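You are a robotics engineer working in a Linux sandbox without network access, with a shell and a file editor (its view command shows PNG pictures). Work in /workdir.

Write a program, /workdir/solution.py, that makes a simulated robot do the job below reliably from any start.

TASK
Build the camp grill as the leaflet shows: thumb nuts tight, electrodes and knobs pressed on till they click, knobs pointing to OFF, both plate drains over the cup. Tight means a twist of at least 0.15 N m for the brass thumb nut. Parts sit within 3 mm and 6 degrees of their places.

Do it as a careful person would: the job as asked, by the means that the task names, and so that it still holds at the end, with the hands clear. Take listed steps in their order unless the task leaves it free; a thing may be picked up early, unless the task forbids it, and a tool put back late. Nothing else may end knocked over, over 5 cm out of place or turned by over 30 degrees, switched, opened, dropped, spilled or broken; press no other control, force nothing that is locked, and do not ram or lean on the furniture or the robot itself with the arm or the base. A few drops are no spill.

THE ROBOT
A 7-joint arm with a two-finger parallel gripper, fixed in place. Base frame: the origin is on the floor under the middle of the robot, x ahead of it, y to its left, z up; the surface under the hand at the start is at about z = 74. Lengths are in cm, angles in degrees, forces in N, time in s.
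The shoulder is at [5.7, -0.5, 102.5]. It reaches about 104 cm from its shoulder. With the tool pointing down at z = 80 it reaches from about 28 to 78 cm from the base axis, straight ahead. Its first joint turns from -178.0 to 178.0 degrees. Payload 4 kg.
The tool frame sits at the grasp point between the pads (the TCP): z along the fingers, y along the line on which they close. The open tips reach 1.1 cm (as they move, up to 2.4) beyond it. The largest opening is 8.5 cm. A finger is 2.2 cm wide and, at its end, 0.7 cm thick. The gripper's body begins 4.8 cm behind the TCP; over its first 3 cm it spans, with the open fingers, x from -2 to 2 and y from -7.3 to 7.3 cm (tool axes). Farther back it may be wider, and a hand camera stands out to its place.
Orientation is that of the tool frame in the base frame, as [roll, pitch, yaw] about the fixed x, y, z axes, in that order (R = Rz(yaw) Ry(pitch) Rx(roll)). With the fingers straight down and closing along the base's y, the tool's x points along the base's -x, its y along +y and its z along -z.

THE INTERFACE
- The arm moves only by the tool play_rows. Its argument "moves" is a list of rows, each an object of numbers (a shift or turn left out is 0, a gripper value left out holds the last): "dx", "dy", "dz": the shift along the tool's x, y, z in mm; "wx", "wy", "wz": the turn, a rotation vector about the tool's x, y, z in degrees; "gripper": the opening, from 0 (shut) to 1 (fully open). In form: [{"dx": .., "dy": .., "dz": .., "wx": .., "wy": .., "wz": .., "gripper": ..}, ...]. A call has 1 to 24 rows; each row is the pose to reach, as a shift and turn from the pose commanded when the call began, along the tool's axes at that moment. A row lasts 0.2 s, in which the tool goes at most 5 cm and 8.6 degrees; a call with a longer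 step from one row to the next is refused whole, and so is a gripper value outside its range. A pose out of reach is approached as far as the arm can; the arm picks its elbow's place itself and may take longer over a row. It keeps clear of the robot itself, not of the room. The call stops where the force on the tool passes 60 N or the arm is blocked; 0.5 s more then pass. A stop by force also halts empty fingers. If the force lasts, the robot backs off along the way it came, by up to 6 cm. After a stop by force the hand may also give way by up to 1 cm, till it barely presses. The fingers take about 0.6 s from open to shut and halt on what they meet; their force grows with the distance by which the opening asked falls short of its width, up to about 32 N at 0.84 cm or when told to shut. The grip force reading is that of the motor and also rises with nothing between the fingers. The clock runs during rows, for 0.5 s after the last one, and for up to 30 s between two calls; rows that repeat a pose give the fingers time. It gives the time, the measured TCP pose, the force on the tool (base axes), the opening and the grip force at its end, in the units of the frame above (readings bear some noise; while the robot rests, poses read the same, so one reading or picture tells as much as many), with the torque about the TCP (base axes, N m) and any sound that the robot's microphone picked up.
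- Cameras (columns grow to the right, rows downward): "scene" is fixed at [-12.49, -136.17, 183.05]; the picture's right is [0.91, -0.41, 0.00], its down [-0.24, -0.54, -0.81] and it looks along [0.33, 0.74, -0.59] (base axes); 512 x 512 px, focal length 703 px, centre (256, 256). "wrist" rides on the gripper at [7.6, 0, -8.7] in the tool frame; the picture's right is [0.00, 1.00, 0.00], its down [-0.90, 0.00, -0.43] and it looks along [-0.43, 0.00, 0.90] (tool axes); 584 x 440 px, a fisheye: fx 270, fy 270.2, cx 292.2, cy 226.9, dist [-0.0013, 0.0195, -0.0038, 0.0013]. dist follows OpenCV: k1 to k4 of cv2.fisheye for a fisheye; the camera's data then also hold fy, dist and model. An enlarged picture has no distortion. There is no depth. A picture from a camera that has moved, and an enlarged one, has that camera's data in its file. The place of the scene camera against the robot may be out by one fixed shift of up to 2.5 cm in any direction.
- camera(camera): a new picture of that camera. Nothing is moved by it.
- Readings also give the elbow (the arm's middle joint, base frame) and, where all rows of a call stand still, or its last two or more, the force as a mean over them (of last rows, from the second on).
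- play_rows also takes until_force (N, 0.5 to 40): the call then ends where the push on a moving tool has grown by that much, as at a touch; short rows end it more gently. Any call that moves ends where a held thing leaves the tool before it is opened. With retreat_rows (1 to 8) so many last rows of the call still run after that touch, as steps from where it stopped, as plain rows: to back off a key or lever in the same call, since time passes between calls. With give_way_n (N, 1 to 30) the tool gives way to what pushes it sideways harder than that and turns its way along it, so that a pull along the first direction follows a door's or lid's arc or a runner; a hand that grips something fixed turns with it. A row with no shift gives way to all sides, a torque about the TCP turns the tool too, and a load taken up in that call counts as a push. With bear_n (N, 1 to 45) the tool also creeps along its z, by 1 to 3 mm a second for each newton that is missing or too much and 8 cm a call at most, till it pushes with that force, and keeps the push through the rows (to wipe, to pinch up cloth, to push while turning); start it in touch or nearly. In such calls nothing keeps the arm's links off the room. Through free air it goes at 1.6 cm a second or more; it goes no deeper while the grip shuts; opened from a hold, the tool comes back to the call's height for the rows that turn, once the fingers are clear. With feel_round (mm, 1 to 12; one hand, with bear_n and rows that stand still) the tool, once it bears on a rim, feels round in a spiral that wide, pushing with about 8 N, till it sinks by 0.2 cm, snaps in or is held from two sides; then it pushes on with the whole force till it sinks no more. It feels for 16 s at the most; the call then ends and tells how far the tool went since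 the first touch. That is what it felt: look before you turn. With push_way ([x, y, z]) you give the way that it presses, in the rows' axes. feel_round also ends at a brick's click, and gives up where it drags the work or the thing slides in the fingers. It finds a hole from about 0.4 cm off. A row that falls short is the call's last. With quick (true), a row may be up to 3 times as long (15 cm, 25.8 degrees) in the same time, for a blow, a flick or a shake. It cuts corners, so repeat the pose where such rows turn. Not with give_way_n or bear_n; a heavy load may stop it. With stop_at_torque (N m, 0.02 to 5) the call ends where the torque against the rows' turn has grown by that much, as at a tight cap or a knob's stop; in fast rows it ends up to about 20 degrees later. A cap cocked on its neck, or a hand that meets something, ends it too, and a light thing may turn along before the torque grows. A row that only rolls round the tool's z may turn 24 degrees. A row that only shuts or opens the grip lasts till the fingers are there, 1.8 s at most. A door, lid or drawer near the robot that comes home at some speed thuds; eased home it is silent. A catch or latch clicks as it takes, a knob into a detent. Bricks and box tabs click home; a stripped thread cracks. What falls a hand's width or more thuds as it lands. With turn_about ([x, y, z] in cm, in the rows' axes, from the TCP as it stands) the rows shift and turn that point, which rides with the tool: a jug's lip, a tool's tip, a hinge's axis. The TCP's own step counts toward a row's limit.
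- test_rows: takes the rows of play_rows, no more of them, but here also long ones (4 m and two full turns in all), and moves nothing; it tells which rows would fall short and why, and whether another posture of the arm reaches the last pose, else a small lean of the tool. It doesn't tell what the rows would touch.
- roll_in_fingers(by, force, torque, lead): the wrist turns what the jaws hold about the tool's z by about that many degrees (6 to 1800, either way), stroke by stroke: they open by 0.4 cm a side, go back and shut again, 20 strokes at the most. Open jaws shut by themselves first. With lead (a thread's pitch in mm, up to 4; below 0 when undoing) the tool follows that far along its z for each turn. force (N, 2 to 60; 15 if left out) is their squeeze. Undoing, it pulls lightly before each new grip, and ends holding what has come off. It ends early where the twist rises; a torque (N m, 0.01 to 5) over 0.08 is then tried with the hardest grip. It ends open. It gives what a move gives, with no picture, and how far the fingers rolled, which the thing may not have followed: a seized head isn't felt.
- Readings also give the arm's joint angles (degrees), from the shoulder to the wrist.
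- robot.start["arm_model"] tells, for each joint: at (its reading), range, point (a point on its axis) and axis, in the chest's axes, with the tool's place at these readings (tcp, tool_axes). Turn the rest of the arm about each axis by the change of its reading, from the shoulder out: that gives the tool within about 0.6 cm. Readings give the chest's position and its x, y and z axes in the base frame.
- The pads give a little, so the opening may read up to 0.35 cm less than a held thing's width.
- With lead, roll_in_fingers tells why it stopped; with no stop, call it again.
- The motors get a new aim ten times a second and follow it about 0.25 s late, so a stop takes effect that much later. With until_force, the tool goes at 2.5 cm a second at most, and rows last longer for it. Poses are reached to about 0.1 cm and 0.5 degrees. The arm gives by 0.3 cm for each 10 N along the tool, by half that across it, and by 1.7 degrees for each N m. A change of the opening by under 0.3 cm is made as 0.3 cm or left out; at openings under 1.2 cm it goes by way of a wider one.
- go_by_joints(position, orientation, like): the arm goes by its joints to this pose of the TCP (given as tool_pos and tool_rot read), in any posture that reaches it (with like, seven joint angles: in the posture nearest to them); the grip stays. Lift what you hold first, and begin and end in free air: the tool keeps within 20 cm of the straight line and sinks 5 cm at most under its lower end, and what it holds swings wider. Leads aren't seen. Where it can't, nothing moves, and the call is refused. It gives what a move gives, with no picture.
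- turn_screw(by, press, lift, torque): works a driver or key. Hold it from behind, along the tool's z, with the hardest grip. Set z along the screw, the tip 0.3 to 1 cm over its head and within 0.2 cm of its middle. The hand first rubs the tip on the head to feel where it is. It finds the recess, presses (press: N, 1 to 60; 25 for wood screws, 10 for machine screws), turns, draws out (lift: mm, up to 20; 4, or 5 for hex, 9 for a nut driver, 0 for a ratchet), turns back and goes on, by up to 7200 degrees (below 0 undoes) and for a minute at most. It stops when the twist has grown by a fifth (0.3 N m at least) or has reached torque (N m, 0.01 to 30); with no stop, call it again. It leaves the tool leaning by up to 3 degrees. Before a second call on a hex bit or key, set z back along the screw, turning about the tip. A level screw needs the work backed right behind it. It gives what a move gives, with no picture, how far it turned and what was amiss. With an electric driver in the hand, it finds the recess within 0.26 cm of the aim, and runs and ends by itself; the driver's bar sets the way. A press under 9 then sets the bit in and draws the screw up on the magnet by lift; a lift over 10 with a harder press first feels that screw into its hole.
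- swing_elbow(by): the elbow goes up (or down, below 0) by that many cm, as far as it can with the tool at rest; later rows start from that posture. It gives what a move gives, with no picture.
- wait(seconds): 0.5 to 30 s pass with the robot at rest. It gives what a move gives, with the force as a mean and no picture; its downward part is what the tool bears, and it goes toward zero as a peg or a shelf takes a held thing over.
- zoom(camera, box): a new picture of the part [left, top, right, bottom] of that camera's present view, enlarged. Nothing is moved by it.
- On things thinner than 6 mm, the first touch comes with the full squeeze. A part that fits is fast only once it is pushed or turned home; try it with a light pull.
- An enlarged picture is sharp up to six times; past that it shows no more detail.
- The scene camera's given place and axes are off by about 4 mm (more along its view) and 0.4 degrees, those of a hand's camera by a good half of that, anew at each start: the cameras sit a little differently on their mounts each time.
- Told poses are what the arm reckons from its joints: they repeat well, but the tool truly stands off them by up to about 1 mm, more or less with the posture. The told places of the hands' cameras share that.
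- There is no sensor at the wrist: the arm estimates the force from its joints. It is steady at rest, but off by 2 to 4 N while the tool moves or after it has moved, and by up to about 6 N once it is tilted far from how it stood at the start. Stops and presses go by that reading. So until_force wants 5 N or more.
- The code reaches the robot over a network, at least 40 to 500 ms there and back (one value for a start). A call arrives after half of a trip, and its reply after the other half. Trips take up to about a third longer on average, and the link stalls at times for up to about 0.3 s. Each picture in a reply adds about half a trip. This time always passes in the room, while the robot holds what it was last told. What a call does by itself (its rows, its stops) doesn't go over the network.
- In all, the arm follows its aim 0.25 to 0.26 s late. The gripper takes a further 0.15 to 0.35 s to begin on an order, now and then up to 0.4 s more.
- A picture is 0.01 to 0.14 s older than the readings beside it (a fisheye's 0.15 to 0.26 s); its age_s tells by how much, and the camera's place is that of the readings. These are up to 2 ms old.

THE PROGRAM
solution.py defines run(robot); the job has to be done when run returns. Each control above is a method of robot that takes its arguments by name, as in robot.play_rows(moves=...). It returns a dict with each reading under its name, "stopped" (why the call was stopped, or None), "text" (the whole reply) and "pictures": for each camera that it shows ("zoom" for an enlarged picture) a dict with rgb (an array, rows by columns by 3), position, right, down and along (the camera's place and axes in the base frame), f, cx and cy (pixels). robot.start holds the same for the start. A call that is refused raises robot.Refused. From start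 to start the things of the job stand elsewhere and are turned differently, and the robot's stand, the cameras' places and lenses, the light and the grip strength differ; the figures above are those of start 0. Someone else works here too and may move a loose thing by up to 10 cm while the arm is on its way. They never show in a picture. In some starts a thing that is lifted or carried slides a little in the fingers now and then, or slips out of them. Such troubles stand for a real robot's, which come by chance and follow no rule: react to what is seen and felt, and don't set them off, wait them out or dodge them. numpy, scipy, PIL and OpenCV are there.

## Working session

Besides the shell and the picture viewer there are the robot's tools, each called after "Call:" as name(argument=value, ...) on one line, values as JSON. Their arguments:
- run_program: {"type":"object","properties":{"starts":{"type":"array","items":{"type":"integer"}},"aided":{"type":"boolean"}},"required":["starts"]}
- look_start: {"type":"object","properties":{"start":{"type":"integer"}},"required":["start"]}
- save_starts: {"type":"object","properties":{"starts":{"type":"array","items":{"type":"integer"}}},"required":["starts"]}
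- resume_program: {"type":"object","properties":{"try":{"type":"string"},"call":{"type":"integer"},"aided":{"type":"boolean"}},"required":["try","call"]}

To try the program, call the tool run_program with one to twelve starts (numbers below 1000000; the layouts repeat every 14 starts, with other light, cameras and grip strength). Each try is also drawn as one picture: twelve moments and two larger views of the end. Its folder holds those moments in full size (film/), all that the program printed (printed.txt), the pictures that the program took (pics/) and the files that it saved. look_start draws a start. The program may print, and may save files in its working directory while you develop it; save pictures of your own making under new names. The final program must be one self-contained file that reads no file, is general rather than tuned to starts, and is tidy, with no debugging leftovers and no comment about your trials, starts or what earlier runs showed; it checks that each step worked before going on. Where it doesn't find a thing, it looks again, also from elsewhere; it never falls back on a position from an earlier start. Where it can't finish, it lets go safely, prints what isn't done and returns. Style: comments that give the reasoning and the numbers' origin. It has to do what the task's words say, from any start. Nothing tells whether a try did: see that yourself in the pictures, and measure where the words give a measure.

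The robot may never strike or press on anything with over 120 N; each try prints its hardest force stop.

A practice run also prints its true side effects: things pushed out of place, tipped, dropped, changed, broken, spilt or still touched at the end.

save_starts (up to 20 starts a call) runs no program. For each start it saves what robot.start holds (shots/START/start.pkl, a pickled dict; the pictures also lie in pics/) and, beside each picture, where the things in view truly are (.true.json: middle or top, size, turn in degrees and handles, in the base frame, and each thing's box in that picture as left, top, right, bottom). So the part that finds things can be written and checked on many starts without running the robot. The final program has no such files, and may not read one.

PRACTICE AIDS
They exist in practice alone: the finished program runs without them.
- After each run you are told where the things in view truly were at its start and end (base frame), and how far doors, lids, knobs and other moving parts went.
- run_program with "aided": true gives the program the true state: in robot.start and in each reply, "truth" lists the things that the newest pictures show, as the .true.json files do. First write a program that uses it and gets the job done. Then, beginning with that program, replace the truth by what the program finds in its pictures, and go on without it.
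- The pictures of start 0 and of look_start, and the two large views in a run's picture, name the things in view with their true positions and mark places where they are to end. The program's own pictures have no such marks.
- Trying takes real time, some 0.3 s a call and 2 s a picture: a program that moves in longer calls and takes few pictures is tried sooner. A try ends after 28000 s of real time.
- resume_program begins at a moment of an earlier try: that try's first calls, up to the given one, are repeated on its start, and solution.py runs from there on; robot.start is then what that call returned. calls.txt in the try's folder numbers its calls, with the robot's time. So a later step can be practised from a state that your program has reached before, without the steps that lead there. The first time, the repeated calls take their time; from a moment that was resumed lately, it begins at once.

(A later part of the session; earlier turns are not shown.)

```bash
cd /workdir; cat src/c_arm.py src/d_finder.py
```

```text
# ---------------------------------------------------------------- the arm

class Trouble(Exception):
    """A step did not work out; the caller may look again and retry."""


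class Kinematics:
    """The arm as two links in an upright plane with the elbow up, used to plan only poses that it can take."""

    def __init__(self, start):
        model = start['arm_model']
        chest = pose(np.array(start['chest axes']).T, start['chest position'])
        points, axes = apply(chest, model['point']), unit(np.array(model['axis']) @ chest[:3, :3].T)
        self.limits = np.array(model['range'])
        self.column = points[0] * [1, 1, 0]
        self.shoulder = self.column + points[1, 2] * EZ
        self.upper, self.fore = abs((points[3] - points[1]) @ axes[2]), abs((points[5] - points[3]) @ axes[4])
        self.hand = abs((apply(chest, model['tcp']) - points[5]) @ axes[6])

    def polar(self, T):
        """A tool pose as bearing, radius and height about the first joint, lean (2) and the camera's heading.

        Straight lines in these numbers go round the robot and never cross the last joint's end stop.
        """
        bearing = heading(T[:3, 3] - self.column)
        R = rot(EZ, -bearing) @ T[:3, :3]
        lean = align(-EZ, R[:, 2])
        radius = np.linalg.norm((T[:3, 3] - self.column)[:2])
        return np.array([bearing, radius, T[2, 3], *rotvec(lean)[:2], heading(lean.T @ R[:, 0])])

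    def from_polar(self, v):
        lean = Rotation.from_rotvec([v[3], v[4], 0], degrees=True).as_matrix()
        return pose(rot(EZ, v[0]) @ lean @ hand_down(v[5]), self.column + v[1] * towards(v[0]) + v[2] * EZ)

    def joints(self, T):
        """The joint angles for a tool pose, or None where the wrist is out of the links' reach."""
        wrist = T[:3, 3] - self.hand * T[:3, 2] - self.shoulder
        span = np.linalg.norm(wrist)
        if not abs(self.upper - self.fore) < span < self.upper + self.fore:
            return None
        elbow = np.degrees(np.arccos((span ** 2 - self.upper ** 2 - self.fore ** 2) / (2 * self.upper * self.fore)))
        shoulder = angle(wrist, EZ) - np.degrees(np.arccos((span ** 2 + self.upper ** 2 - self.fore ** 2) / (2 * self.upper * span)))
        R = (rot(EZ, heading(wrist)) @ rot(EY, shoulder + elbow)).T @ T[:3, :3]
        return np.array([heading(wrist), shoulder, 0, elbow, -heading(R[:, 2]), angle(R[:, 2], EZ), heading(R[2])])

    def ease(self, T):
        """How many degrees the tightest joint has left; the elbow should also stay bent by 15 degrees."""
        joints = self.joints(T)
        if joints is None:
            return -99.0
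        turn = self.polar(T)[5]
        joints[6] = turn + wrap(joints[6] - turn)
        # The arm may hold its elbow out sideways, which takes up some of the last joint's range.
        return min(np.min([joints - self.limits[:, 0], self.limits[:, 1] - joints] - 8 * np.eye(7)[6]),
                   joints[3] - 15, 100 - abs(joints[4]), 176 - abs(turn))


class Arm:
    """Moves and pictures in terms of the pads' true pose, which is the told one times a fixed offset."""

    def __init__(self, robot):
        self.robot = robot
        self.model = Kinematics(robot.start)
        self.offset, self.mount = np.eye(4), np.eye(4)
        self.holding = 0.0  # the width of what is held
        self.clicked = False
        self.read(robot.start)
        self.lens = Picture(robot.start['pictures']['wrist'])
        self.camera = inv(self.told) @ self.lens.told

    def read(self, reply):
        self.reply = reply
        self.told = pose(Rotation.from_euler('xyz', reply['tool_rot'], degrees=True).as_matrix(), reply['tool_pos'])
        self.width = reply['grip_width']
        self.clicked |= any(line.startswith('heard') and ('snap' in line or 'click' in line) for line in reply['text'].splitlines())
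        return reply

    @property
    def pose(self):
        return self.told @ self.offset

    def play(self, poses, opening=None, **options):
        """One call of rows. They are reckoned from the measured pose, which also takes out the last move's error."""
        moves = []
        for T in poses:
            step = inv(self.told) @ T @ inv(self.offset)
            moves.append(dict(zip(('dx', 'dy', 'dz', 'wx', 'wy', 'wz'), np.r_[10 * step[:3, 3], rotvec(step)].tolist())))
            if opening is not None:
                moves[-1]['gripper'] = float(np.clip(opening / FULL_OPENING, 0, 1))
        reply = self.read(self.robot.play_rows(moves=moves, **options))
        if self.holding and ('left the tool' in reply['text'] or self.width < 0.4 * self.holding):
            self.holding = 0.0
            raise Trouble('it slipped out of the fingers')
        return reply

    def follow(self, path, speed=1.0, opening=None):
        """Goes through free air along finely spaced poses, gathering and losing speed over three rows."""
        # A row may be 5 cm and 8.6 degrees long; a tenth is kept in hand for the arm's own errors.
        rows = np.cumsum([0] + [max(np.linalg.norm((b - a)[:3, 3]) / 4.5, np.linalg.norm(rotvec(inv(a) @ b)) / 7.6) / speed + 1e-6
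                                for a, b in zip(path, path[1:])])
        for part in np.array_split(np.arange(len(path) - 1), int(rows[-1] // 17) + 1):
            start, end = rows[part[0]], rows[part[-1] + 1]
            count = next(n for n in range(1, 99) if sum(min(1, (i + 1) / 3, (n - i) / 3) for i in range(n)) >= end - start)
            steps = np.cumsum([min(1, (i + 1) / 3, (count - i) / 3) for i in range(count)])
            places = np.interp(start + steps / steps[-1] * (end - start), rows, np.arange(len(path)))
            poses = [between(path[int(x)], path[min(int(x) + 1, len(path) - 1)], x % 1) for x in places]
            reply = self.play(poses + poses[-1:] * int(end == rows[-1]), opening)
            if reply['stopped'] or 'out of reach' in reply['text']:
                raise Trouble(f"the arm was stopped on its way: {reply['stopped'] or 'out of reach'}")

    def go(self, T, speed=1.0, opening=None):
        self.follow([between(self.pose, T, t) for t in np.linspace(0, 1, 25)], speed, opening)

    def push(self, T, force, pace):
        """Goes straight on, by `pace` cm a row, till the push has grown by `force`."""
        start = self.pose
        count = int(np.clip(max(np.linalg.norm((T - start)[:3, 3]) / pace, np.linalg.norm(rotvec(inv(start) @ T)) / 6) + 1, 1, 23))
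        return self.play([between(start, T, (i + 1) / count) for i in range(count)], until_force=force)

    def touch(self, T, force=6.0, pace=0.45):
        """Goes straight on till something is in the way; returns by how many cm it fell short.

        The force reading wanders by 4 N, so a stop counts only if a second push gets no further.
        """
        way, short = unit((T - self.pose)[:3, 3]), np.inf
        while True:
            stopped = self.push(T, force, pace)['stopped']
            before, short = short, float((T - self.pose)[:3, 3] @ way)
            if not stopped or short < 0.12 or before - short < 0.12:
                return short
            pace = min(pace, 0.2)

    def grip(self, opening):
        self.holding = 0.0
        self.play([self.pose], opening)

    def raise_elbow(self):
        """The arm lets its elbow drift sideways as the hand rolls; upright, it has the reach that was planned for."""
        if abs(self.reply['joint angles'][2]) > 30:
            self.read(self.robot.swing_elbow(by=30))

    def reset(self, T):
        """Goes to a pose by the joints, which brings the elbow back into the upright plane."""
        told = T @ inv(self.offset)
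        self.read(self.robot.go_by_joints(position=told[:3, 3].tolist(), like=self.model.joints(told).tolist(),
                                          orientation=Rotation.from_matrix(told[:3, :3]).as_euler('xyz', degrees=True).tolist()))

    def look(self, points=None):
        """A wrist picture, enlarged round these points if there are any."""
        if points is None:
            data = self.robot.camera(camera='wrist')['pictures']['wrist']
        else:
            self.lens.told, self.lens.mount = self.told @ self.camera, self.mount
            pixels, size = self.lens.pixel(points), np.array(self.lens.rgb.shape[1::-1])
            low, high = (np.clip(x, 0.12 * size, 0.88 * size) for x in (pixels.min(0), pixels.max(0)))
            half = np.maximum((high - low) / 2 + 6, size / 12)  # more than six times shows no more detail
            box = np.r_[np.maximum((low + high) / 2 - half, 0), np.minimum((low + high) / 2 + half, size)]
            data = self.robot.zoom(camera='wrist', box=box.tolist())['pictures']['zoom']
        picture = Picture(data, self.mount)
        picture.blockers = [(hand_shape(round(self.width, 1)), self.pose, 0.08)]
        return picture


# ---------------------------------------------------------------- finding things by colour, in views laid flat

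def ramp(x, low, high):
    return np.clip((x - low) / (high - low), 0, 1)


def outline_of(picture, solids, T):
    """A mask of the pixels that these solids cover."""
    mask = np.zeros(picture.rgb.shape[:2], np.uint8)
    for solid in solids:
        ends = solid.corners[:, None], solid.corners[None]
        points = np.concatenate([(ends[0] + (ends[1] - ends[0]) * t).reshape(-1, 3) for t in (0.25, 0.5, 1)]) \
            if len(solid.corners) <= 12 else solid.corners
        cv2.fillConvexPoly(mask, cv2.convexHull(picture.pixel(apply(T, points)).clip(-3000, 3000).astype(np.int32)), 1)
    return mask


def log_colours(picture):
    r, g, b = np.log(picture.rgb.astype(np.float32) + 3).transpose(2, 0, 1)
    return g, r - g, b - g


def wood_colour(pictures):
    """The table's colour: that of the lighter half of all warm pixels, as the floor is of a darker wood."""
    g, red, blue = np.concatenate([np.reshape(log_colours(p), (3, -1))[:, ::7] for p in pictures], axis=1)
    warm = (red - blue > 0.45) & (blue < -0.25)
    warm &= g >= np.median(g[warm])
    return np.median([g[warm], red[warm], blue[warm]], axis=1)


def colours_of(picture, shown, wood):
    """Each pixel's share in a few colour classes, judged against the table's wood so that light and cast drop out.

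    In logarithms against that wood, anything grey has 0.4 more blue and 0.2 less red than green,
    the box's paint 0.45 less red, brass 0.2 to 0.6 less blue, and the black plates 1.1 less of all.
    """
    g, red, blue = (a - float(b) for a, b in zip(log_colours(picture), wood))
    weight = (shown & (abs(red) < 0.08) & (abs(blue) < 0.1)) * np.exp(5 * g).clip(0, 1.5)
    near = [cv2.blur(cv2.blur(x, (81, 81)), (81, 81)) for x in (weight * g, weight)]
    light = g - near[0] / (near[1] + 0.02)
    detail = g - cv2.blur(g, (11, 11))
    neutral, brass, dim = ramp(blue, 0.13, 0.28), ramp(-blue, 0.07, 0.22) * ramp(-red, -0.3, -0.2), ramp(-light, 0.4, 0.75)
    green = ramp(-red, 0.28, 0.38) * ramp(-blue, -0.5, -0.4)
    return {'wood': (1 - neutral) * (1 - brass) * (1 - dim) * ramp(-red, -0.16, -0.08), 'brass': brass, 'green': green,
            'neutral': neutral * (1 - green), 'grey': neutral * (1 - green) * (1 - dim), 'dark': dim * ramp(blue, 0.05, 0.2) * (1 - green),
            'white': neutral * ramp(light, -0.1, 0.12), 'red': ramp(red, 0.12, 0.35),
            'hole': ramp(-detail, 0.15, 0.5), 'shine': ramp(detail, 0.05, 0.3) * ramp(blue, 0.05, 0.2), 'brightness': g}


def patch(x0, x1, y0, y1, count=4):
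    return np.array([(x, y) for x in np.linspace(x0, x1, count) for y in np.linspace(y0, y1, count)])


def frame(x, y0, y1):
    return np.array([p for p in patch(-x, x, y0, y1, 7) if abs(p[0]) == x or p[1] in (y0, y1)])


def ring(r, y=0.0):
    return circle(0, y, 0, r, 12)[:, :2]


def flanks(x, y0, y1):
    return np.array([(s * x, y) for s in (-1, 1) for y in np.linspace(y0, y1, 8)])


def rails(half, *ys):
    return np.array([(x, y) for x in np.linspace(-half, half, 12) for y in ys])


# How each thing looks from above: the height at which to lay the views flat, the step of the search (cm, degrees),
# and regions of its own frame with the colour that they show (~ for "anything but"). The first one holds the origin.
LOOKS = {
    'box': (5.0, 1.0, 6, [('neutral', patch(-13, 13, -4, 10)), ('green', patch(-14, -4, -11.5, -7)), ('green', patch(4, 14, -11.5, -7))]),
    'leaflet': (0.3, 0.5, 3, [('grey', rails(20, 0.5)), ('grey', patch(-19, 19, 1, 9, 7)), ('~neutral', rails(20, -0.9))]),
    'plate': (2.0, 0.75, 6, [('dark', patch(-6.9, 6.9, -7.6, 8.8, 7)), ('~dark', frame(8.9, -9.6, 10.8))]),
    'tent': (1.4, 0.5, 10, [('neutral', patch(-2, 2, -4.3, 4.3)), ('dark', patch(-2, 2, -4.3, 4.3)), ('~neutral', frame(3.2, -5.7, 5.7))]),
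    'knob': (2.7, 0.25, 10, [('neutral', patch(-1, 1, -1, 0.1)), ('red', patch(-0.1, 0.1, 0.55, 0.9, 2)), ('dark', patch(-0.2, 0.2, -1.3, 0, 3)),
                             ('grey', flanks(1.15, -0.5, 0.5))]),
    'burner': (1.7, 0.25, 4, [('neutral', patch(-0.3, 0.3, -5.5, 6.6, 9)), ('~neutral', flanks(1.8, -6, 6.5)), ('~neutral', patch(0, 0, 8, 8.5, 2))]),
    'cup': (3.5, 0.25, 10, [('neutral', patch(-2.4, 2.4, -1.5, 1.5)), ('~neutral', frame(3.6, -2.7, 2.7)), ('shine', frame(2.66, -1.76, 1.76))]),
    'full rack': (8.55, 0.25, 2, [('shine', rails(4.3, 0)), ('shine', rails(4.3, RACK_PITCH)), ('shine', rails(7.2, -RACK_PITCH)),
                               ('~shine', rails(4.3, -4.4, -2.6, -0.9, 0.9, 2.6, 4.4)), ('~shine', flanks(7, 0, 0))]),
    'back guard': (8.55, 0.25, 2, [('shine', rails(7.2, 0)), ('~shine', rails(7.2, -0.9, 0.9))]),
    'side guard': (8.55, 0.25, 3, [('shine', rails(4.3, 0)), ('~shine', rails(4.3, -0.9, 0.9)), ('~shine', flanks(7, -0.1, 0.1))]),
    'block': (1.8, 0.25, 5, [('wood', patch(-1.2, 1.2, -1.2, 1.2)), ('hole', ring(0.12) + (BLOCK_HOLE_X, 0)), ('hole', ring(0.12) - (BLOCK_HOLE_X, 0)),
                             ('wood', frame(3.5, -1.3, 1.3))]),
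    'nut': (1.7, 0.25, 360, [('brass', ring(0.7)), ('~brass', ring(2.2)), ('~neutral', ring(0.8))]),
    'electrode': (0.9, 0.25, 15, [('white', patch(-0.3, 0.3, 0.25, 1.5)), ('~neutral', flanks(1.3, -1, 2)), ('neutral', patch(0, 0, -0.8, -0.2, 3)),
                                  ('~white', ring(2.6, 0.5))]),
}
CELL = 0.25


class Overview:
    """Wrist pictures of a stretch of the table, from which things are picked out one by one."""

    def __init__(self, pictures, low, high, level, wood):
        self.pictures, self.low, self.level = pictures, np.array(low[:2], float), level
        self.size = np.ceil(np.subtract(high[:2], low[:2])).astype(int)
        self.shown = []
        for picture in pictures:
            rows, columns = np.indices(picture.rgb.shape[:2])
            # A fisheye picture is black beyond about 64 degrees from its axis.
            shown = np.hypot(columns - picture.centre[0], rows - picture.centre[1]) < (9 if picture.dist is None else 1.08) * picture.focal[0]
            for shape, T, _ in picture.blockers:
                ahead = [s for s in shape.solids if apply(inv(picture.pose) @ T, s.corners)[:, 2].min() > 0.5]
                shown &= cv2.dilate(outline_of(picture, ahead, T), np.ones((7, 7))) == 0
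            self.shown.append(shown)
            picture.colours = colours_of(picture, shown, wood)
        self.area = np.ones(self.size * round(1 / CELL), bool)

    def remove(self, shape, T):
        """Blanks a thing that is accounted for, so that no other is found in its place."""
        for picture, shown in zip(self.pictures, self.shown):
            covered = cv2.findNonZero(outline_of(picture, shape.solids, T))
            if covered is not None:
                shown &= cv2.dilate(cv2.fillConvexPoly(np.zeros(shown.shape, np.uint8), cv2.convexHull(covered), 1), np.ones((5, 5))) == 0

    def flat(self, names, height):
        """Maps (x by y) of these colours at a height over the table; near and steep views count most."""
        x, y = np.meshgrid(*(a + 0.5 + np.arange(n) for a, n in zip(self.low, self.size)), indexing='ij')
        points = np.stack([x, y, np.full(x.shape, self.level + height)], -1)
        maps, total = {name: 0 for name in names}, 1e-4
        for picture, shown in zip(self.pictures, self.shown):
            pixels, weight = (cv2.resize(a.astype(np.float32), self.area.shape[::-1]) for a in
                              (picture.pixel(points), (40 / np.linalg.norm(points - picture.eye, axis=-1)) ** 8))
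            weight = weight * picture.inside(pixels, 2) * (sample(shown.astype(np.uint8), pixels) > 0)
            total = total + weight
            maps = {name: maps[name] + weight * sample(picture.colours[name], pixels) for name in names}
        return {name: (maps[name] / total * self.area).astype(np.float32) for name in names}

    def keep_to_table(self):
        """Limits the search to the rectangle round the large, light, even stretches of wood."""
        maps = self.flat(['wood', 'brightness'], 0)
        step = cv2.morphologyEx(cv2.blur(maps['brightness'], (3, 3)), cv2.MORPH_GRADIENT, np.ones((5, 5)))
        wood = cv2.morphologyEx(((maps['wood'] > 0.6) & (step < 0.15)).astype(np.uint8), cv2.MORPH_OPEN, np.ones((9, 9)))
        _, labels, stats, _ = cv2.connectedComponentsWithStats(wood)
        large = 1 + np.flatnonzero(stats[1:, cv2.CC_STAT_AREA] > 0.1 * stats[1:, cv2.CC_STAT_AREA].max())
        bright = np.array([np.percentile(maps['brightness'][labels == i], 80) for i in large])
        large = large[bright > bright.max() - 0.3]
        corners = cv2.boxPoints(cv2.minAreaRect(cv2.findNonZero(np.isin(labels, large).astype(np.uint8))))
        self.area = cv2.fillConvexPoly(np.zeros_like(wood), corners.astype(np.int32), 1) > 0
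        return self.low + CELL * corners[:, ::-1]

    def bare_places(self):
        """Points, 2 cm apart, round which the table is plain wood for 3 cm."""
        maps = self.flat(['wood', 'brightness'], 0)
        step = cv2.morphologyEx(cv2.blur(maps['brightness'], (3, 3)), cv2.MORPH_GRADIENT, np.ones((5, 5)))
        plain = cv2.erode(((maps['wood'] > 0.7) & (step < 0.11)).astype(np.uint8), np.ones((25, 25)))
        return lifted(self.low + 8 * CELL * np.argwhere(plain[::8, ::8]), self.level)

    def candidates(self, look, most):
        """The best places for a look, as (score, pose on the table)."""
        height, step, turn, regions = LOOKS[look]
        maps = self.flat({name.lstrip('~') for name, _ in regions}, height)
        stride = round(step / CELL)
        seeds = cv2.blur(maps[regions[0][0]], (5, 5))[::stride, ::stride]
        if look == 'block':
            seeds = seeds * cv2.dilate(maps['hole'], np.ones((19, 19)))
        places = np.argwhere(seeds > 0.25 * seeds.max() + 0.01) * stride
        if not len(places):
            return []
        yaws = np.arange(0, 360, turn)
        scores = np.ones((len(places), len(yaws)), np.float32)
        for name, points in regions:
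            offsets = np.array([points @ rot(EZ, yaw)[:2, :2].T for yaw in yaws]) / CELL
            live = np.nonzero(scores > 0.3 * scores.max())
            mean = np.concatenate([sample(maps[name.lstrip('~')], (places[i, None] + offsets[j])[..., ::-1]).mean(1) for i, j in
                                   zip(*(np.array_split(k, 1 + len(k) // 30000) for k in live))])
            kept = scores[live] * (1 - mean if name[0] == '~' else mean)
            scores[:] = 0
            scores[live] = kept
            if not kept.any():
                return []
        best, found = scores.max(1), []
        while len(found) < most and best.max() > 0:
            i = best.argmax()
            found.append((float(best[i]), flat_pose(*(self.low + CELL * (places[i] + 0.5)), self.level, yaws[scores[i].argmax()])))
            apart = (places - places[i]) * CELL @ found[-1][1][:2, :2]
            best[(np.abs(apart) < np.abs(regions[0][1]).max(0) + 1.8).all(1)] = 0
        return found


# ---------------------------------------------------------------- from a likely place to a thing with a pose

class Thing:
    def __init__(self, kind, T):
        self.kind, self.shape, self.pose = kind, SHAPES[kind], T
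        self.placed = False

    @property
    def middle(self):
        return apply(self.pose, self.shape.middle)

    @property
    def corners(self):
        return apply(self.pose, self.shape.corners)

    def freedom(self, shift, turn):
        """How it may be off while it rests: burners also slope and roll a little, and guards lean 3 degrees about their foot."""
        own = {'burner': [(0, 0, 0.06, 0, 0, 0), (0, 0, 0, 1, 0, 0), (0, 0, 0, 0, 4, 0)],
               'guard': [(0, -0.21, 0, 3, 0, 0)]}.get(self.kind.split()[-1], np.zeros((0, 6)))
        return np.r_[on_table(shift, turn), in_axes(self.pose, own)]


def in_axes(T, twists):
    return (np.reshape(twists, (-1, 2, 3)) @ T[:3, :3].T).reshape(-1, 6)


LYING = pose(rot(EX, -90), (0, 0, 0.65))  # an electrode on its side, pin along y
HALF_TURNS = [flat_pose(0, 0, 0, yaw) for yaw in (0, 180)]
IN_RACK = [('rack', np.eye(4))] + [(kind, flat_pose(0, i * RACK_PITCH, RACK_FLOOR))
                                   for i, kind in ((-1, 'back guard'), (0, 'side guard'), (1, 'side guard'))]

# What a look may turn out to be: kinds with their poses in the look's frame.
READINGS = {
    'plate': [(kind, flat_pose(0, 0.6, 0, yaw) @ flat_pose(0, -0.6, 0)) for kind in ('flat plate', 'ribbed plate') for yaw in (0, 90, 180, 270)],
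    'full rack': [('full rack', turn) for turn in HALF_TURNS],
    'back guard': [('back guard', flat_pose(0, 0, RACK_FLOOR))],
    'side guard': [('side guard', flat_pose(0, 0, RACK_FLOOR))],
    'burner': [('burner', flat_pose(0, 0.3, 0) @ turn @ rest) for turn in HALF_TURNS for rest in (flat_pose(0, 0, 0.9), pose(rot(EX, 4), (0, 0, 1.5)))],
    'nut': [('nut', flat_pose(0, 0, 0, yaw)) for yaw in (0, 30)],
    'electrode': [('electrode', flat_pose(0, 0.9, 0) @ turn @ flat_pose(0, -0.9, 0) @ LYING) for turn in HALF_TURNS],
}
# How far a look's place and turn may be off (cm, degrees): long things slide along their look.
VAGUE = {'box': (0.8, 3), 'leaflet': (1.5, 2), 'plate': (0.6, 3), 'burner': (0.7, 2), 'full rack': (0.7, 2), 'nut': (0.3, 12),
         'knob': (0.3, 12), 'electrode': (0.3, 10)}
OUTLINE = {'plate': lambda p: (np.abs(p[:, 2] - 1.3) > 0.25) | (np.abs(p[:, 0]) > 6.2) | (p[:, 1] < -7)}  # all but the faint ribs


def lifted(points, z):
    return np.c_[points, np.full(len(points), z)]


# Small spots that tell a thing's front from its back, and the plates apart: drain lip, brass ring, pointer, shank.
SIGNS = {
    'flat plate': [('dark', lifted(patch(5.3, 6.7, -9.2, -8.7), 1.12))],
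    'ribbed plate': [('dark', lifted(patch(-6.7, -5.3, -9.2, -8.7), 1.12))],
    'burner': [('~neutral', lifted(patch(-0.2, 0.2, -6.8, -6.45), 0.92)), ('neutral', lifted(flanks(0.7, 4.4, 6.4), 0.22))],
    'knob': [('red', lifted(patch(-0.08, 0.08, 0.55, 0.95), 2.77))],
    'electrode': [('neutral', lifted(patch(-0.1, 0.1, -0.34, -0.34), -0.6)), ('neutral', lifted(patch(-0.1, 0.1, -0.34, -0.34), -0.9)),
                  ('~neutral', lifted(flanks(0.35, -0.1, -0.1), 2.5))],
}


def signs_shown(thing, pictures):
    """A factor from 0.2 to 1 for each of the thing's signs; a sign that no picture shows counts half."""
    factor = 1.0
    for name, spots in SIGNS.get(thing.kind, ()):
        seen, points = [0.5], apply(thing.pose, spots)
        for picture in pictures:
            pixels = picture.pixel(points)
            free = picture.inside(pixels) & ~picture.blocked(points) & ~thing.shape.hides(spots, apply(inv(thing.pose), picture.eye))
            seen += list(sample(picture.colours[name.lstrip('~')], pixels[None])[0][free])
        factor *= 0.2 + 0.8 * (1 - np.mean(seen) if name[0] == '~' else np.mean(seen))
    return factor


def best_views(pictures, thing, most):
    middle = thing.middle[None]
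    views = [p for p in pictures if p.inside(p.pixel(middle), 8)[0] and not p.blocked(middle)[0]]
    return sorted(views, key=lambda p: np.linalg.norm(p.eye - middle))[:most]


def recognise(overview, look, count):
    """The best `count` things with this look, by their colours and by how their edges fit, each with its score."""
    found = []
    for colour, T in overview.candidates(look, count + 2):
        if len(found) >= count and colour < 0.5 * found[count - 1][2]:
            break
        tried = []
        for kind, rest in READINGS.get(look, [(look, np.eye(4))]):
            thing = Thing(kind, T @ rest)
            views = best_views(overview.pictures, thing, 4)
            thing.pose, shown = fit(thing.shape, thing.pose, views[:3], thing.freedom(*VAGUE.get(look, (0.4, 5))), keep=OUTLINE.get(look))
            tried.append((shown * signs_shown(thing, views), thing))
        shown, thing = max(tried, key=lambda x: x[0])
        found.append((shown * np.sqrt(colour), thing, colour))
    chosen = []
    for score, thing, _ in sorted(found, key=lambda x: -x[0]):
        if all(np.linalg.norm((thing.middle - other.middle)[:2]) > 1.5 for _, other in chosen):
            chosen.append((score, thing))
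    return chosen[:count]
```

```bash
cd /workdir; cat src/e_world.py src/f_plans.py
```

```text
# ---------------------------------------------------------------- what stands where, and what the hand may touch

def cloud(shape, spacing):
    """Points all over a shape, from the lines between the corners of each solid."""
    points = []
    for solid in shape.solids:
        corners = solid.corners[::1 + len(solid.corners) // 40]
        shares = np.linspace(0, 1, int(2 * solid.radius / spacing) + 2)[:, None, None, None]
        points.append((corners[:, None] * shares + corners[None] * (1 - shares)).reshape(-1, 3))
    points = np.concatenate(points)
    cells, first = np.unique(np.floor(points / spacing), axis=0, return_index=True)
    return np.r_[points[first], shape.corners]


@functools.lru_cache(64)
def finger_cloud(opening):
    return cloud(Shape(hand_shape(opening).solids[1:], (), 5.0), 0.45)


@functools.lru_cache(16)
def thing_cloud(kind):
    return cloud(SHAPES[kind], 1.5)


WRIST_CLOUD = cloud(WRIST, 1.5)


class Relief:
    """The height of everything on the table, as maps in which the things are grown sideways by a few margins."""
    CELL, LOW, SIZE = 0.2, np.array([-60.0, -120.0]), (950, 1200)
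    MARGINS = (0.8, 0.4, 0.0)

    def __init__(self, things, level):
        self.level = level
        heights = np.full(self.SIZE, level, np.float32)
        for thing in things:
            for solid in thing.shape.solids:
                cells = (apply(thing.pose, solid.corners)[:, :2] - self.LOW) / self.CELL
                (i0, j0), (i1, j1) = np.clip([cells.min(0), cells.max(0) + 2], 0, self.SIZE).astype(int)
                normals = solid.planes[:, :3] @ thing.pose[:3, :3].T
                room = (normals @ thing.pose[:3, 3] - solid.planes[:, 3] + 0.03
                        - (self.LOW + self.CELL * np.mgrid[i0:i1, j0:j1].transpose(1, 2, 0)) @ normals[:, :2].T)
                slope = np.where(np.abs(normals[:, 2]) < 1e-4, 1e-4, normals[:, 2])
                top, bottom = (room / slope)[..., slope > 0].min(-1), (room / slope)[..., slope < 0].max(-1)
                heights[i0:i1, j0:j1] = np.maximum(heights[i0:i1, j0:j1], np.where(top > bottom, top, level))
        self.maps = {margin: cv2.dilate(heights, cv2.getStructuringElement(cv2.MORPH_ELLIPSE, (2 * round(margin / self.CELL) + 1,) * 2))
                     for margin in (*self.MARGINS, 1.6)}

    def above(self, points, margin):
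        """How far the lowest of these points is above what lies under it."""
        i, j = np.clip(np.rint((points[:, :2] - self.LOW) / self.CELL), 0, np.subtract(self.SIZE, 1)).astype(int).T
        return float((points[:, 2] - self.maps[margin][i, j]).min())

    def room(self, T, opening):
        """The margin that the fingers have round them at this pose, or None where the hand would touch."""
        wrist = apply(T, WRIST_CLOUD)
        # The low wooden stands, up to 2 cm high, may be missing from the maps.
        if wrist[:, 2].min() > self.level + 2 and self.above(wrist, 0.8) > 0.2:
            fingers = apply(T, finger_cloud(round(opening, 1)))
            return next((margin for margin in self.MARGINS if self.above(fingers, margin) > -0.02), None)


class World:
    def __init__(self, box, wood):
        self.box, self.level, self.wood = box, box.pose[2, 3], wood
        self.things = [box]
        self.bare = np.zeros((0, 3))  # places where the table was seen to be clear

    def all(self, kind):
        return [thing for thing in self.things if thing.kind == kind]

    def relief(self, *without):
        return Relief([thing for thing in self.things if thing not in without], self.level)


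def route(model, relief, start, goal, opening, load=None):
    """Finely spaced poses from start to goal: up, round the robot and down, as low and as direct as is clear.

    load holds the points of a carried thing in the tool frame.
    """
    a, b = model.polar(start), model.polar(goal)
    points = np.r_[WRIST_CLOUD, finger_cloud(round(opening, 1))[::6], np.zeros((0, 3)) if load is None else load]
    # Near its ends the way may be as tight as the ends themselves are.
    ends = [(T, min(1.5, relief.above(apply(T, points), 1.6)) - 0.1) for T in (start, goal)]
    for rise, radius in sorted(itertools.product((0, 3, 6, 10, 15, 22), (99, 64, 52, 42)), key=lambda x: x[0] + (99 - x[1]) / 6):
        tops = [np.r_[v[0], min(v[1], radius), max(a[2], b[2]) + rise, v[3:]] for v in (a, b)]
        for top in tops:
            top[3:5] *= 1 if radius > 60 else 0.4
        stops = [a, *tops, b]
        path = [start] + [model.from_polar(u + (v - u) * t) for u, v in zip(stops, stops[1:])
                          for t in np.linspace(0, 1, int(np.abs((v - u) / [2, 1.5, 1.5, 3, 3, 6]).max()) + 2)[1:]]
        least = min(0, model.ease(start), model.ease(goal)) - 1
        if all(model.ease(T) > least and relief.above(apply(T, points), 1.6) >
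               min([1.5] + [gap for end, gap in ends if np.linalg.norm((T - end)[:2, 3]) < 1]) for T in path):
            return path
    raise Trouble('there is no clear way')


# ---------------------------------------------------------------- grasps, and the moves that take a thing to its place

class Grasp:
    """A tool pose in a thing's frame, on a part of it that is `width` across. `cost` ranks it among the others."""

    def __init__(self, point, camera_heading, lean, width, lowest, cost=0.0, rest=np.eye(4), final=True, roll=0.0, slack=0.9):
        # A lean turns the tool about the closing line, above 0 with the camera up. The pads' lowest corner comes down
        # to `lowest`, and the stretch of the pads that lies at the point's height is centred on the point.
        R = hand_down(camera_heading) @ rot(EY, lean)
        end, ahead = tip(width), towards(camera_heading)
        outline = np.array([(-1.1, 0, end - PAD_LENGTH), (-1.1, 0, end), (1.1, 0, end), (1.1, 0, end - PAD_LENGTH)]) @ R.T
        outline = np.linspace(outline, np.roll(outline, -1, axis=0), 80).reshape(-1, 3)
        lift = lowest - outline[:, 2].min()
        along = outline[np.abs(outline[:, 2] + lift - point[2]) < 0.03] @ ahead
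        place = np.array([point[0], point[1], lift]) - (along.min() + along.max()) / 2 * ahead
        self.pose = inv(rest) @ turned(pose(R, place), rot(ahead, roll), np.array(point))
        self.width, self.final, self.roll = width, final, abs(roll)
        self.gap = width + slack  # the opening on the way in and out
        self.cost = cost + abs(lean) / 10 + abs(roll) / 3


def plate_grasps(s):
    """A side wall is pinched down to the plate's floor, abreast of its weight. The inner one is free only for the first plate."""
    walls = [((-s * 7.4, 0.6, 1.9), 90, 0), ((s * 7.4, 0.6, 1.9), 90, 6)] + [((0, 9.35, 1.9), 0, 10)] * (s > 0)  # ribs run up to the back wall
    return [Grasp(point, way + turn, lean, 0.35, 1.1, cost + abs(lean) / 10)
            for point, way, cost in walls for turn in (0, 180) for lean in (0, 10, -10, 20, 30)]


def guard_grasps():
    return [Grasp((-lean / 15, 0, 7.0), 0, lean, 0.3, 6.0, abs(lean) / 30) for lean in (0, 15, -15, 30, 40)]


# Grasps that are not `final` cannot set the part into the grill; they serve to fetch it from afar or to turn it.
GRASPS = {
    'burner': [Grasp((0, y, 0), way, lean, 1.8, lowest, cost + (y < -1) * 2 + (way < 0) * 2, roll=roll) for y in (-0.9, -3) for way in (90, -90)
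               for lean in (0, -12, 12, -25, 25) for roll, lowest, cost in ((0, -0.65, 0), (0, -0.4, 1), (-6, -0.4, 1), (6, -0.4, 1))],
    'nut': [Grasp((0, 0, 1.5), 0, 0, 2.15, 0.95)] + [Grasp((0, 0, 1.3), 0, lean, 2.15, 0.3, final=False) for lean in (-15, 15, 30, 42, 54)],
    # Lying, the electrode is taken from over its pin, so that the hand is still above it once it stands.
    'electrode': [Grasp((0, y, 0.65), -90 * np.sign(lean), lean, 1.3, 0.12, cost - abs(lean) / 10, LYING)
                  for lean, y, cost in ((-40, 1.2, 1), (-35, 1.25, 1.5), (50, 1.05, 1), (57, 1.05, 1.5))] +
                 [Grasp((0, 0.85, 0.65), way, lean, 1.3, 0.15, 0, LYING, False) for way in (90, -90) for lean in (0, -15, 15, 30, 42)] +
                 [Grasp((0, 0, 1.0), 0, lean, 1.3, 0.3) for lean in (0, 12, 24)] +
                 [Grasp((0, 0.85, 0.65), way, 0, 1.3, 0.35, 0, LYING, False, roll) for way in (90, -90) for roll in (-10, 10)],
    'tent': [Grasp((0, y, 0.7), 90, lean, 4.82, lowest, abs(y) / 2 + cost, slack=slack) for y in (0, -1.6, 1.6) for lean in (0, -12, 15, 30)
             for lowest, slack, cost in ((0.15, 1.0, 0), (0.4, 0.6, 4))],
    'knob': [Grasp((0, -0.1, 2.3), way, lean, 1.14, 1.78, final=abs(lean) < 20) for way in (90, -90) for lean in (0, 15, 30)] +
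            [Grasp((0, 0, 0.6), way, lean, 3.82, 0.15, 2, final=False) for way in range(0, 360, 45) for lean in (0, 20, 35, 48)],
    'cup': [Grasp((0, 0, 2.8), 90, lean, 5.6, 1.9, final=lean < 20) for lean in (0, 15)] +
           [Grasp((0, 0, 2.5), way, lean, width, 1.5, 1, final=False) for way, width in ((90, 5.6), (0, 3.8)) for lean in (0, 20, 35, 48)],
    'flat plate': plate_grasps(1), 'ribbed plate': plate_grasps(-1),
    'back guard': guard_grasps(), 'side guard': guard_grasps(),
    # One of the rack's outer cheeks, with the pads' tips stopping short of the guard behind it.
    'rack': [Grasp((x, y, 1.4), 90, lean, 1.6, 0.15) for x in (-4, 4) for lean, y in ((30, -5.15), (42, -5.3))],
}
# How many turns about its own z leave a thing the same.
TWINS = {'nut': 6, 'electrode': 24, 'tent': 2, 'cup': 2, 'back guard': 2, 'side guard': 2, 'rack': 2}
HOVER = 7.0

# One pick and place. `base` is the box or the wooden block where the part ends up in one of them, and None on the table.
Move = collections.namedtuple('Move', 'grasp start end base')


def holds(model, relief, kind, place, final=False):
    """For each grasp that works on a thing at this place: its cost there, and the twin of the pose that goes with it."""
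    count, found = TWINS.get(kind, 1), {}
    # A guard has 5 degrees of play in its clips; leaning it by 3 lets the arm reach 2 cm further.
    twins = [(place @ pose(rot(EZ, 360 * k / count) @ rot(EX, lean)), abs(lean)) for k in range(count)
             for lean in ((0, -3, 3) if final and 'guard' in kind else (0,))]
    for index, grasp in enumerate(GRASPS[kind]):
        for T, extra in twins if grasp.final or not final else ():
            tool = T @ grasp.pose
            if abs(angle(tool[:3, 1], EZ) - 90) > grasp.roll + 7.5 or tool[2, 2] > -0.5:
                continue
            ease = min(model.ease(tool), model.ease(shifted(tool, HOVER * EZ)))
            room = relief.room(tool, grasp.gap) if ease > 0 else None
            if room is not None:
                cost = grasp.cost / 2 + extra + 4 * (0.8 - room) + max(0, 25 - ease) / 6 + abs(model.polar(tool)[5]) / 300
                found[index] = min(found.get(index, (99, None)), (cost, T), key=lambda x: x[0])
    return found


def resting_places(world, model, relief, thing):
    """Where a thing may be set down on its way, to be taken afresh: on bare table in easy reach, or an electrode in the block."""
    reach = np.linalg.norm((world.bare - model.column)[:, :2], axis=1)
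    order = np.argsort(np.abs(reach - 56) + 0.15 * np.linalg.norm(world.bare - thing.middle, axis=1))
    rest = LYING if thing.kind == 'electrode' else flat_pose(0, 0, -thing.shape.corners[:, 2].min())
    spots = []
    for spot in world.bare[order] if 'guard' not in thing.kind else ():
        round_it = np.concatenate([circle(*spot[:2], world.level + 0.1, r) for r in np.arange(0, thing.shape.radius + 3, 1.5)])
        if len(spots) < 3 and all(np.linalg.norm(spot - other) > 9 for other in spots) and relief.above(round_it, 1.6) > 0:
            spots.append(spot)
    places = [(flat_pose(*spot, heading(spot - model.column) + yaw) @ rest, None) for spot in spots for yaw in range(0, 360, 45)]
    holes = [(stand.pose @ flat_pose(x, 0, BLOCK_TOP), stand) for stand in world.all('block') for x in (-BLOCK_HOLE_X, BLOCK_HOLE_X)]
    return places + [(T, stand) for T, stand in holes if thing.kind == 'electrode' and relief.above(apply(T, [(0, 0, 0.3)]), 0.4) > 0]


def plan(world, model, thing, goal):
    """The cheapest chain of moves that brings a thing to its goal, as (cost, moves); each move costs 6 by itself."""
    relief = world.relief(thing)
    here, there = holds(model, relief, thing.kind, thing.pose), holds(model, relief, thing.kind, goal, True)

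    def joined(so_far, taken, set_down, base):
        cost, i = min(((taken[i][0] + set_down[i][0] + 6, i) for i in taken if i in set_down), default=(np.inf, None))
        return so_far[0] + cost, [] if i is None else so_far[1] + [Move(GRASPS[thing.kind][i], taken[i][1], set_down[i][1], base)]

    def cheapest(chains):
        return min(chains, key=lambda chain: chain[0])

    best = joined((0, []), here, there, world.box)
    if best[0] > 13 and here and there:
        stops = [(holds(model, relief, thing.kind, T), base) for T, base in resting_places(world, model, relief, thing)]
        once = [joined((0, []), here, *stop) for stop in stops]
        twice = [cheapest(joined(chain, before[0], *stop) for chain, before in zip(once, stops)) for stop in stops]
        best = cheapest([best] + [joined(chain, stop[0], there, world.box) for chain, stop in zip(once + twice, stops * 2)])
    return best if np.isfinite(best[0]) else (np.inf, [])


def next_part(world, model, places):
    """Pairs the loose parts of a step with its open places, and returns the pair to begin with, or None if none can be moved."""
    loose = [thing for kind in dict(places) for thing in world.all(kind) if not thing.placed]
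    costs = {(thing, i): min(99, plan(world, model, thing, world.box.pose @ T)[0])
             for thing in loose for i, (kind, T) in enumerate(places) if thing.kind == kind}
    pairings = [list(zip(order, range(len(places)))) for order in itertools.permutations(loose, len(places))]
    ready = [pair for pair in min(pairings, key=lambda pairs: sum(costs.get(pair, 999) for pair in pairs)) if costs[pair] < 99]
    # Taking the easiest part first makes room for its neighbour; but only the first plate has both side walls free.
    return (max if 'plate' in places[0][0] else min)(ready, key=costs.get, default=None)


def nearer_place(world, model, rack, guards):
    """The shortest clear slide of the rack after which the hand reaches all of its guards, as a move."""
    relief = world.relief(rack, *guards)
    here = holds(model, relief, 'rack', rack.pose)
    points = np.concatenate([apply(thing.pose, thing_cloud(thing.kind)) for thing in [rack] + guards]) + 0.1 * EZ
    home = heading(model.column - rack.middle)
    slides = itertools.product(range(6, 27, 2), range(-75, 76, 15), range(-45, 46, 15))
    for far, way, turn in sorted(slides, key=lambda x: x[0] + abs(x[2]) / 4 + abs(x[1]) / 50):
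        T = shifted(turned(rack.pose, rot(EZ, turn), rack.middle), far * towards(home + way))
        if all(any(model.ease(shifted(T @ inv(rack.pose) @ guard.pose @ half @ grasp.pose, 3 * EZ)) > 8
                   for grasp in GRASPS[guard.kind][:4] for half in HALF_TURNS) for guard in guards[::-1]) and \
                all(relief.above(apply(between(rack.pose, T, t) @ inv(rack.pose), points), 1.6) > 0 for t in np.linspace(0.3, 1, 8)):
            there = holds(model, relief, 'rack', T)
            for i in sorted(here, key=lambda i: here[i][0]):
                if i in there:
                    return Move(GRASPS['rack'][i], here[i][1], T @ inv(rack.pose) @ here[i][1], None)
    raise Trouble('the rack cannot be brought into reach')


# The leaflet's steps 2 to 9: the parts of each, with their poses in the box's frame.
STEPS = {
    'burners on their studs': [('burner', flat_pose(s * BURNER_X, STUD_Y - TAB_HOLE_Y, BURNER_Z)) for s in (-1, 1)],
    'thumb nuts tight': [('nut', flat_pose(s * BURNER_X, STUD_Y, BURNER_Z + 0.2)) for s in (-1, 1)],
    'electrodes clicked in': [('electrode', flat_pose(s * SOCKET_X, SOCKET_Y, SOCKET_TOP)) for s in (-1, 1)],
    'heat tents on their saddles': [('tent', flat_pose(s * BURNER_X, 0.11, SADDLE_TOP)) for s in (-1, 1)],
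    'knobs clicked on at OFF': [('knob', flat_pose(s * STEM_X, STEM_Y, DECK_TOP + 0.53)) for s in (-1, 1)],
    'drip cup in its recess': [('cup', flat_pose(0, RECESS_Y, RECESS_FLOOR))],
    'plates draining over the cup': [(kind, flat_pose(s * 7.7, 2.08, RIM_TOP - 0.8)) for kind, s in (('flat plate', -1), ('ribbed plate', 1))],
    'wind guards in their clips': [('back guard', flat_pose(0, BACK_SLOT_Y, CLIP_FLOOR))] +
                                  [('side guard', flat_pose(s * SIDE_SLOT_X, SIDE_SLOT_Y, CLIP_FLOOR, 90)) for s in (-1, 1)],
}
```

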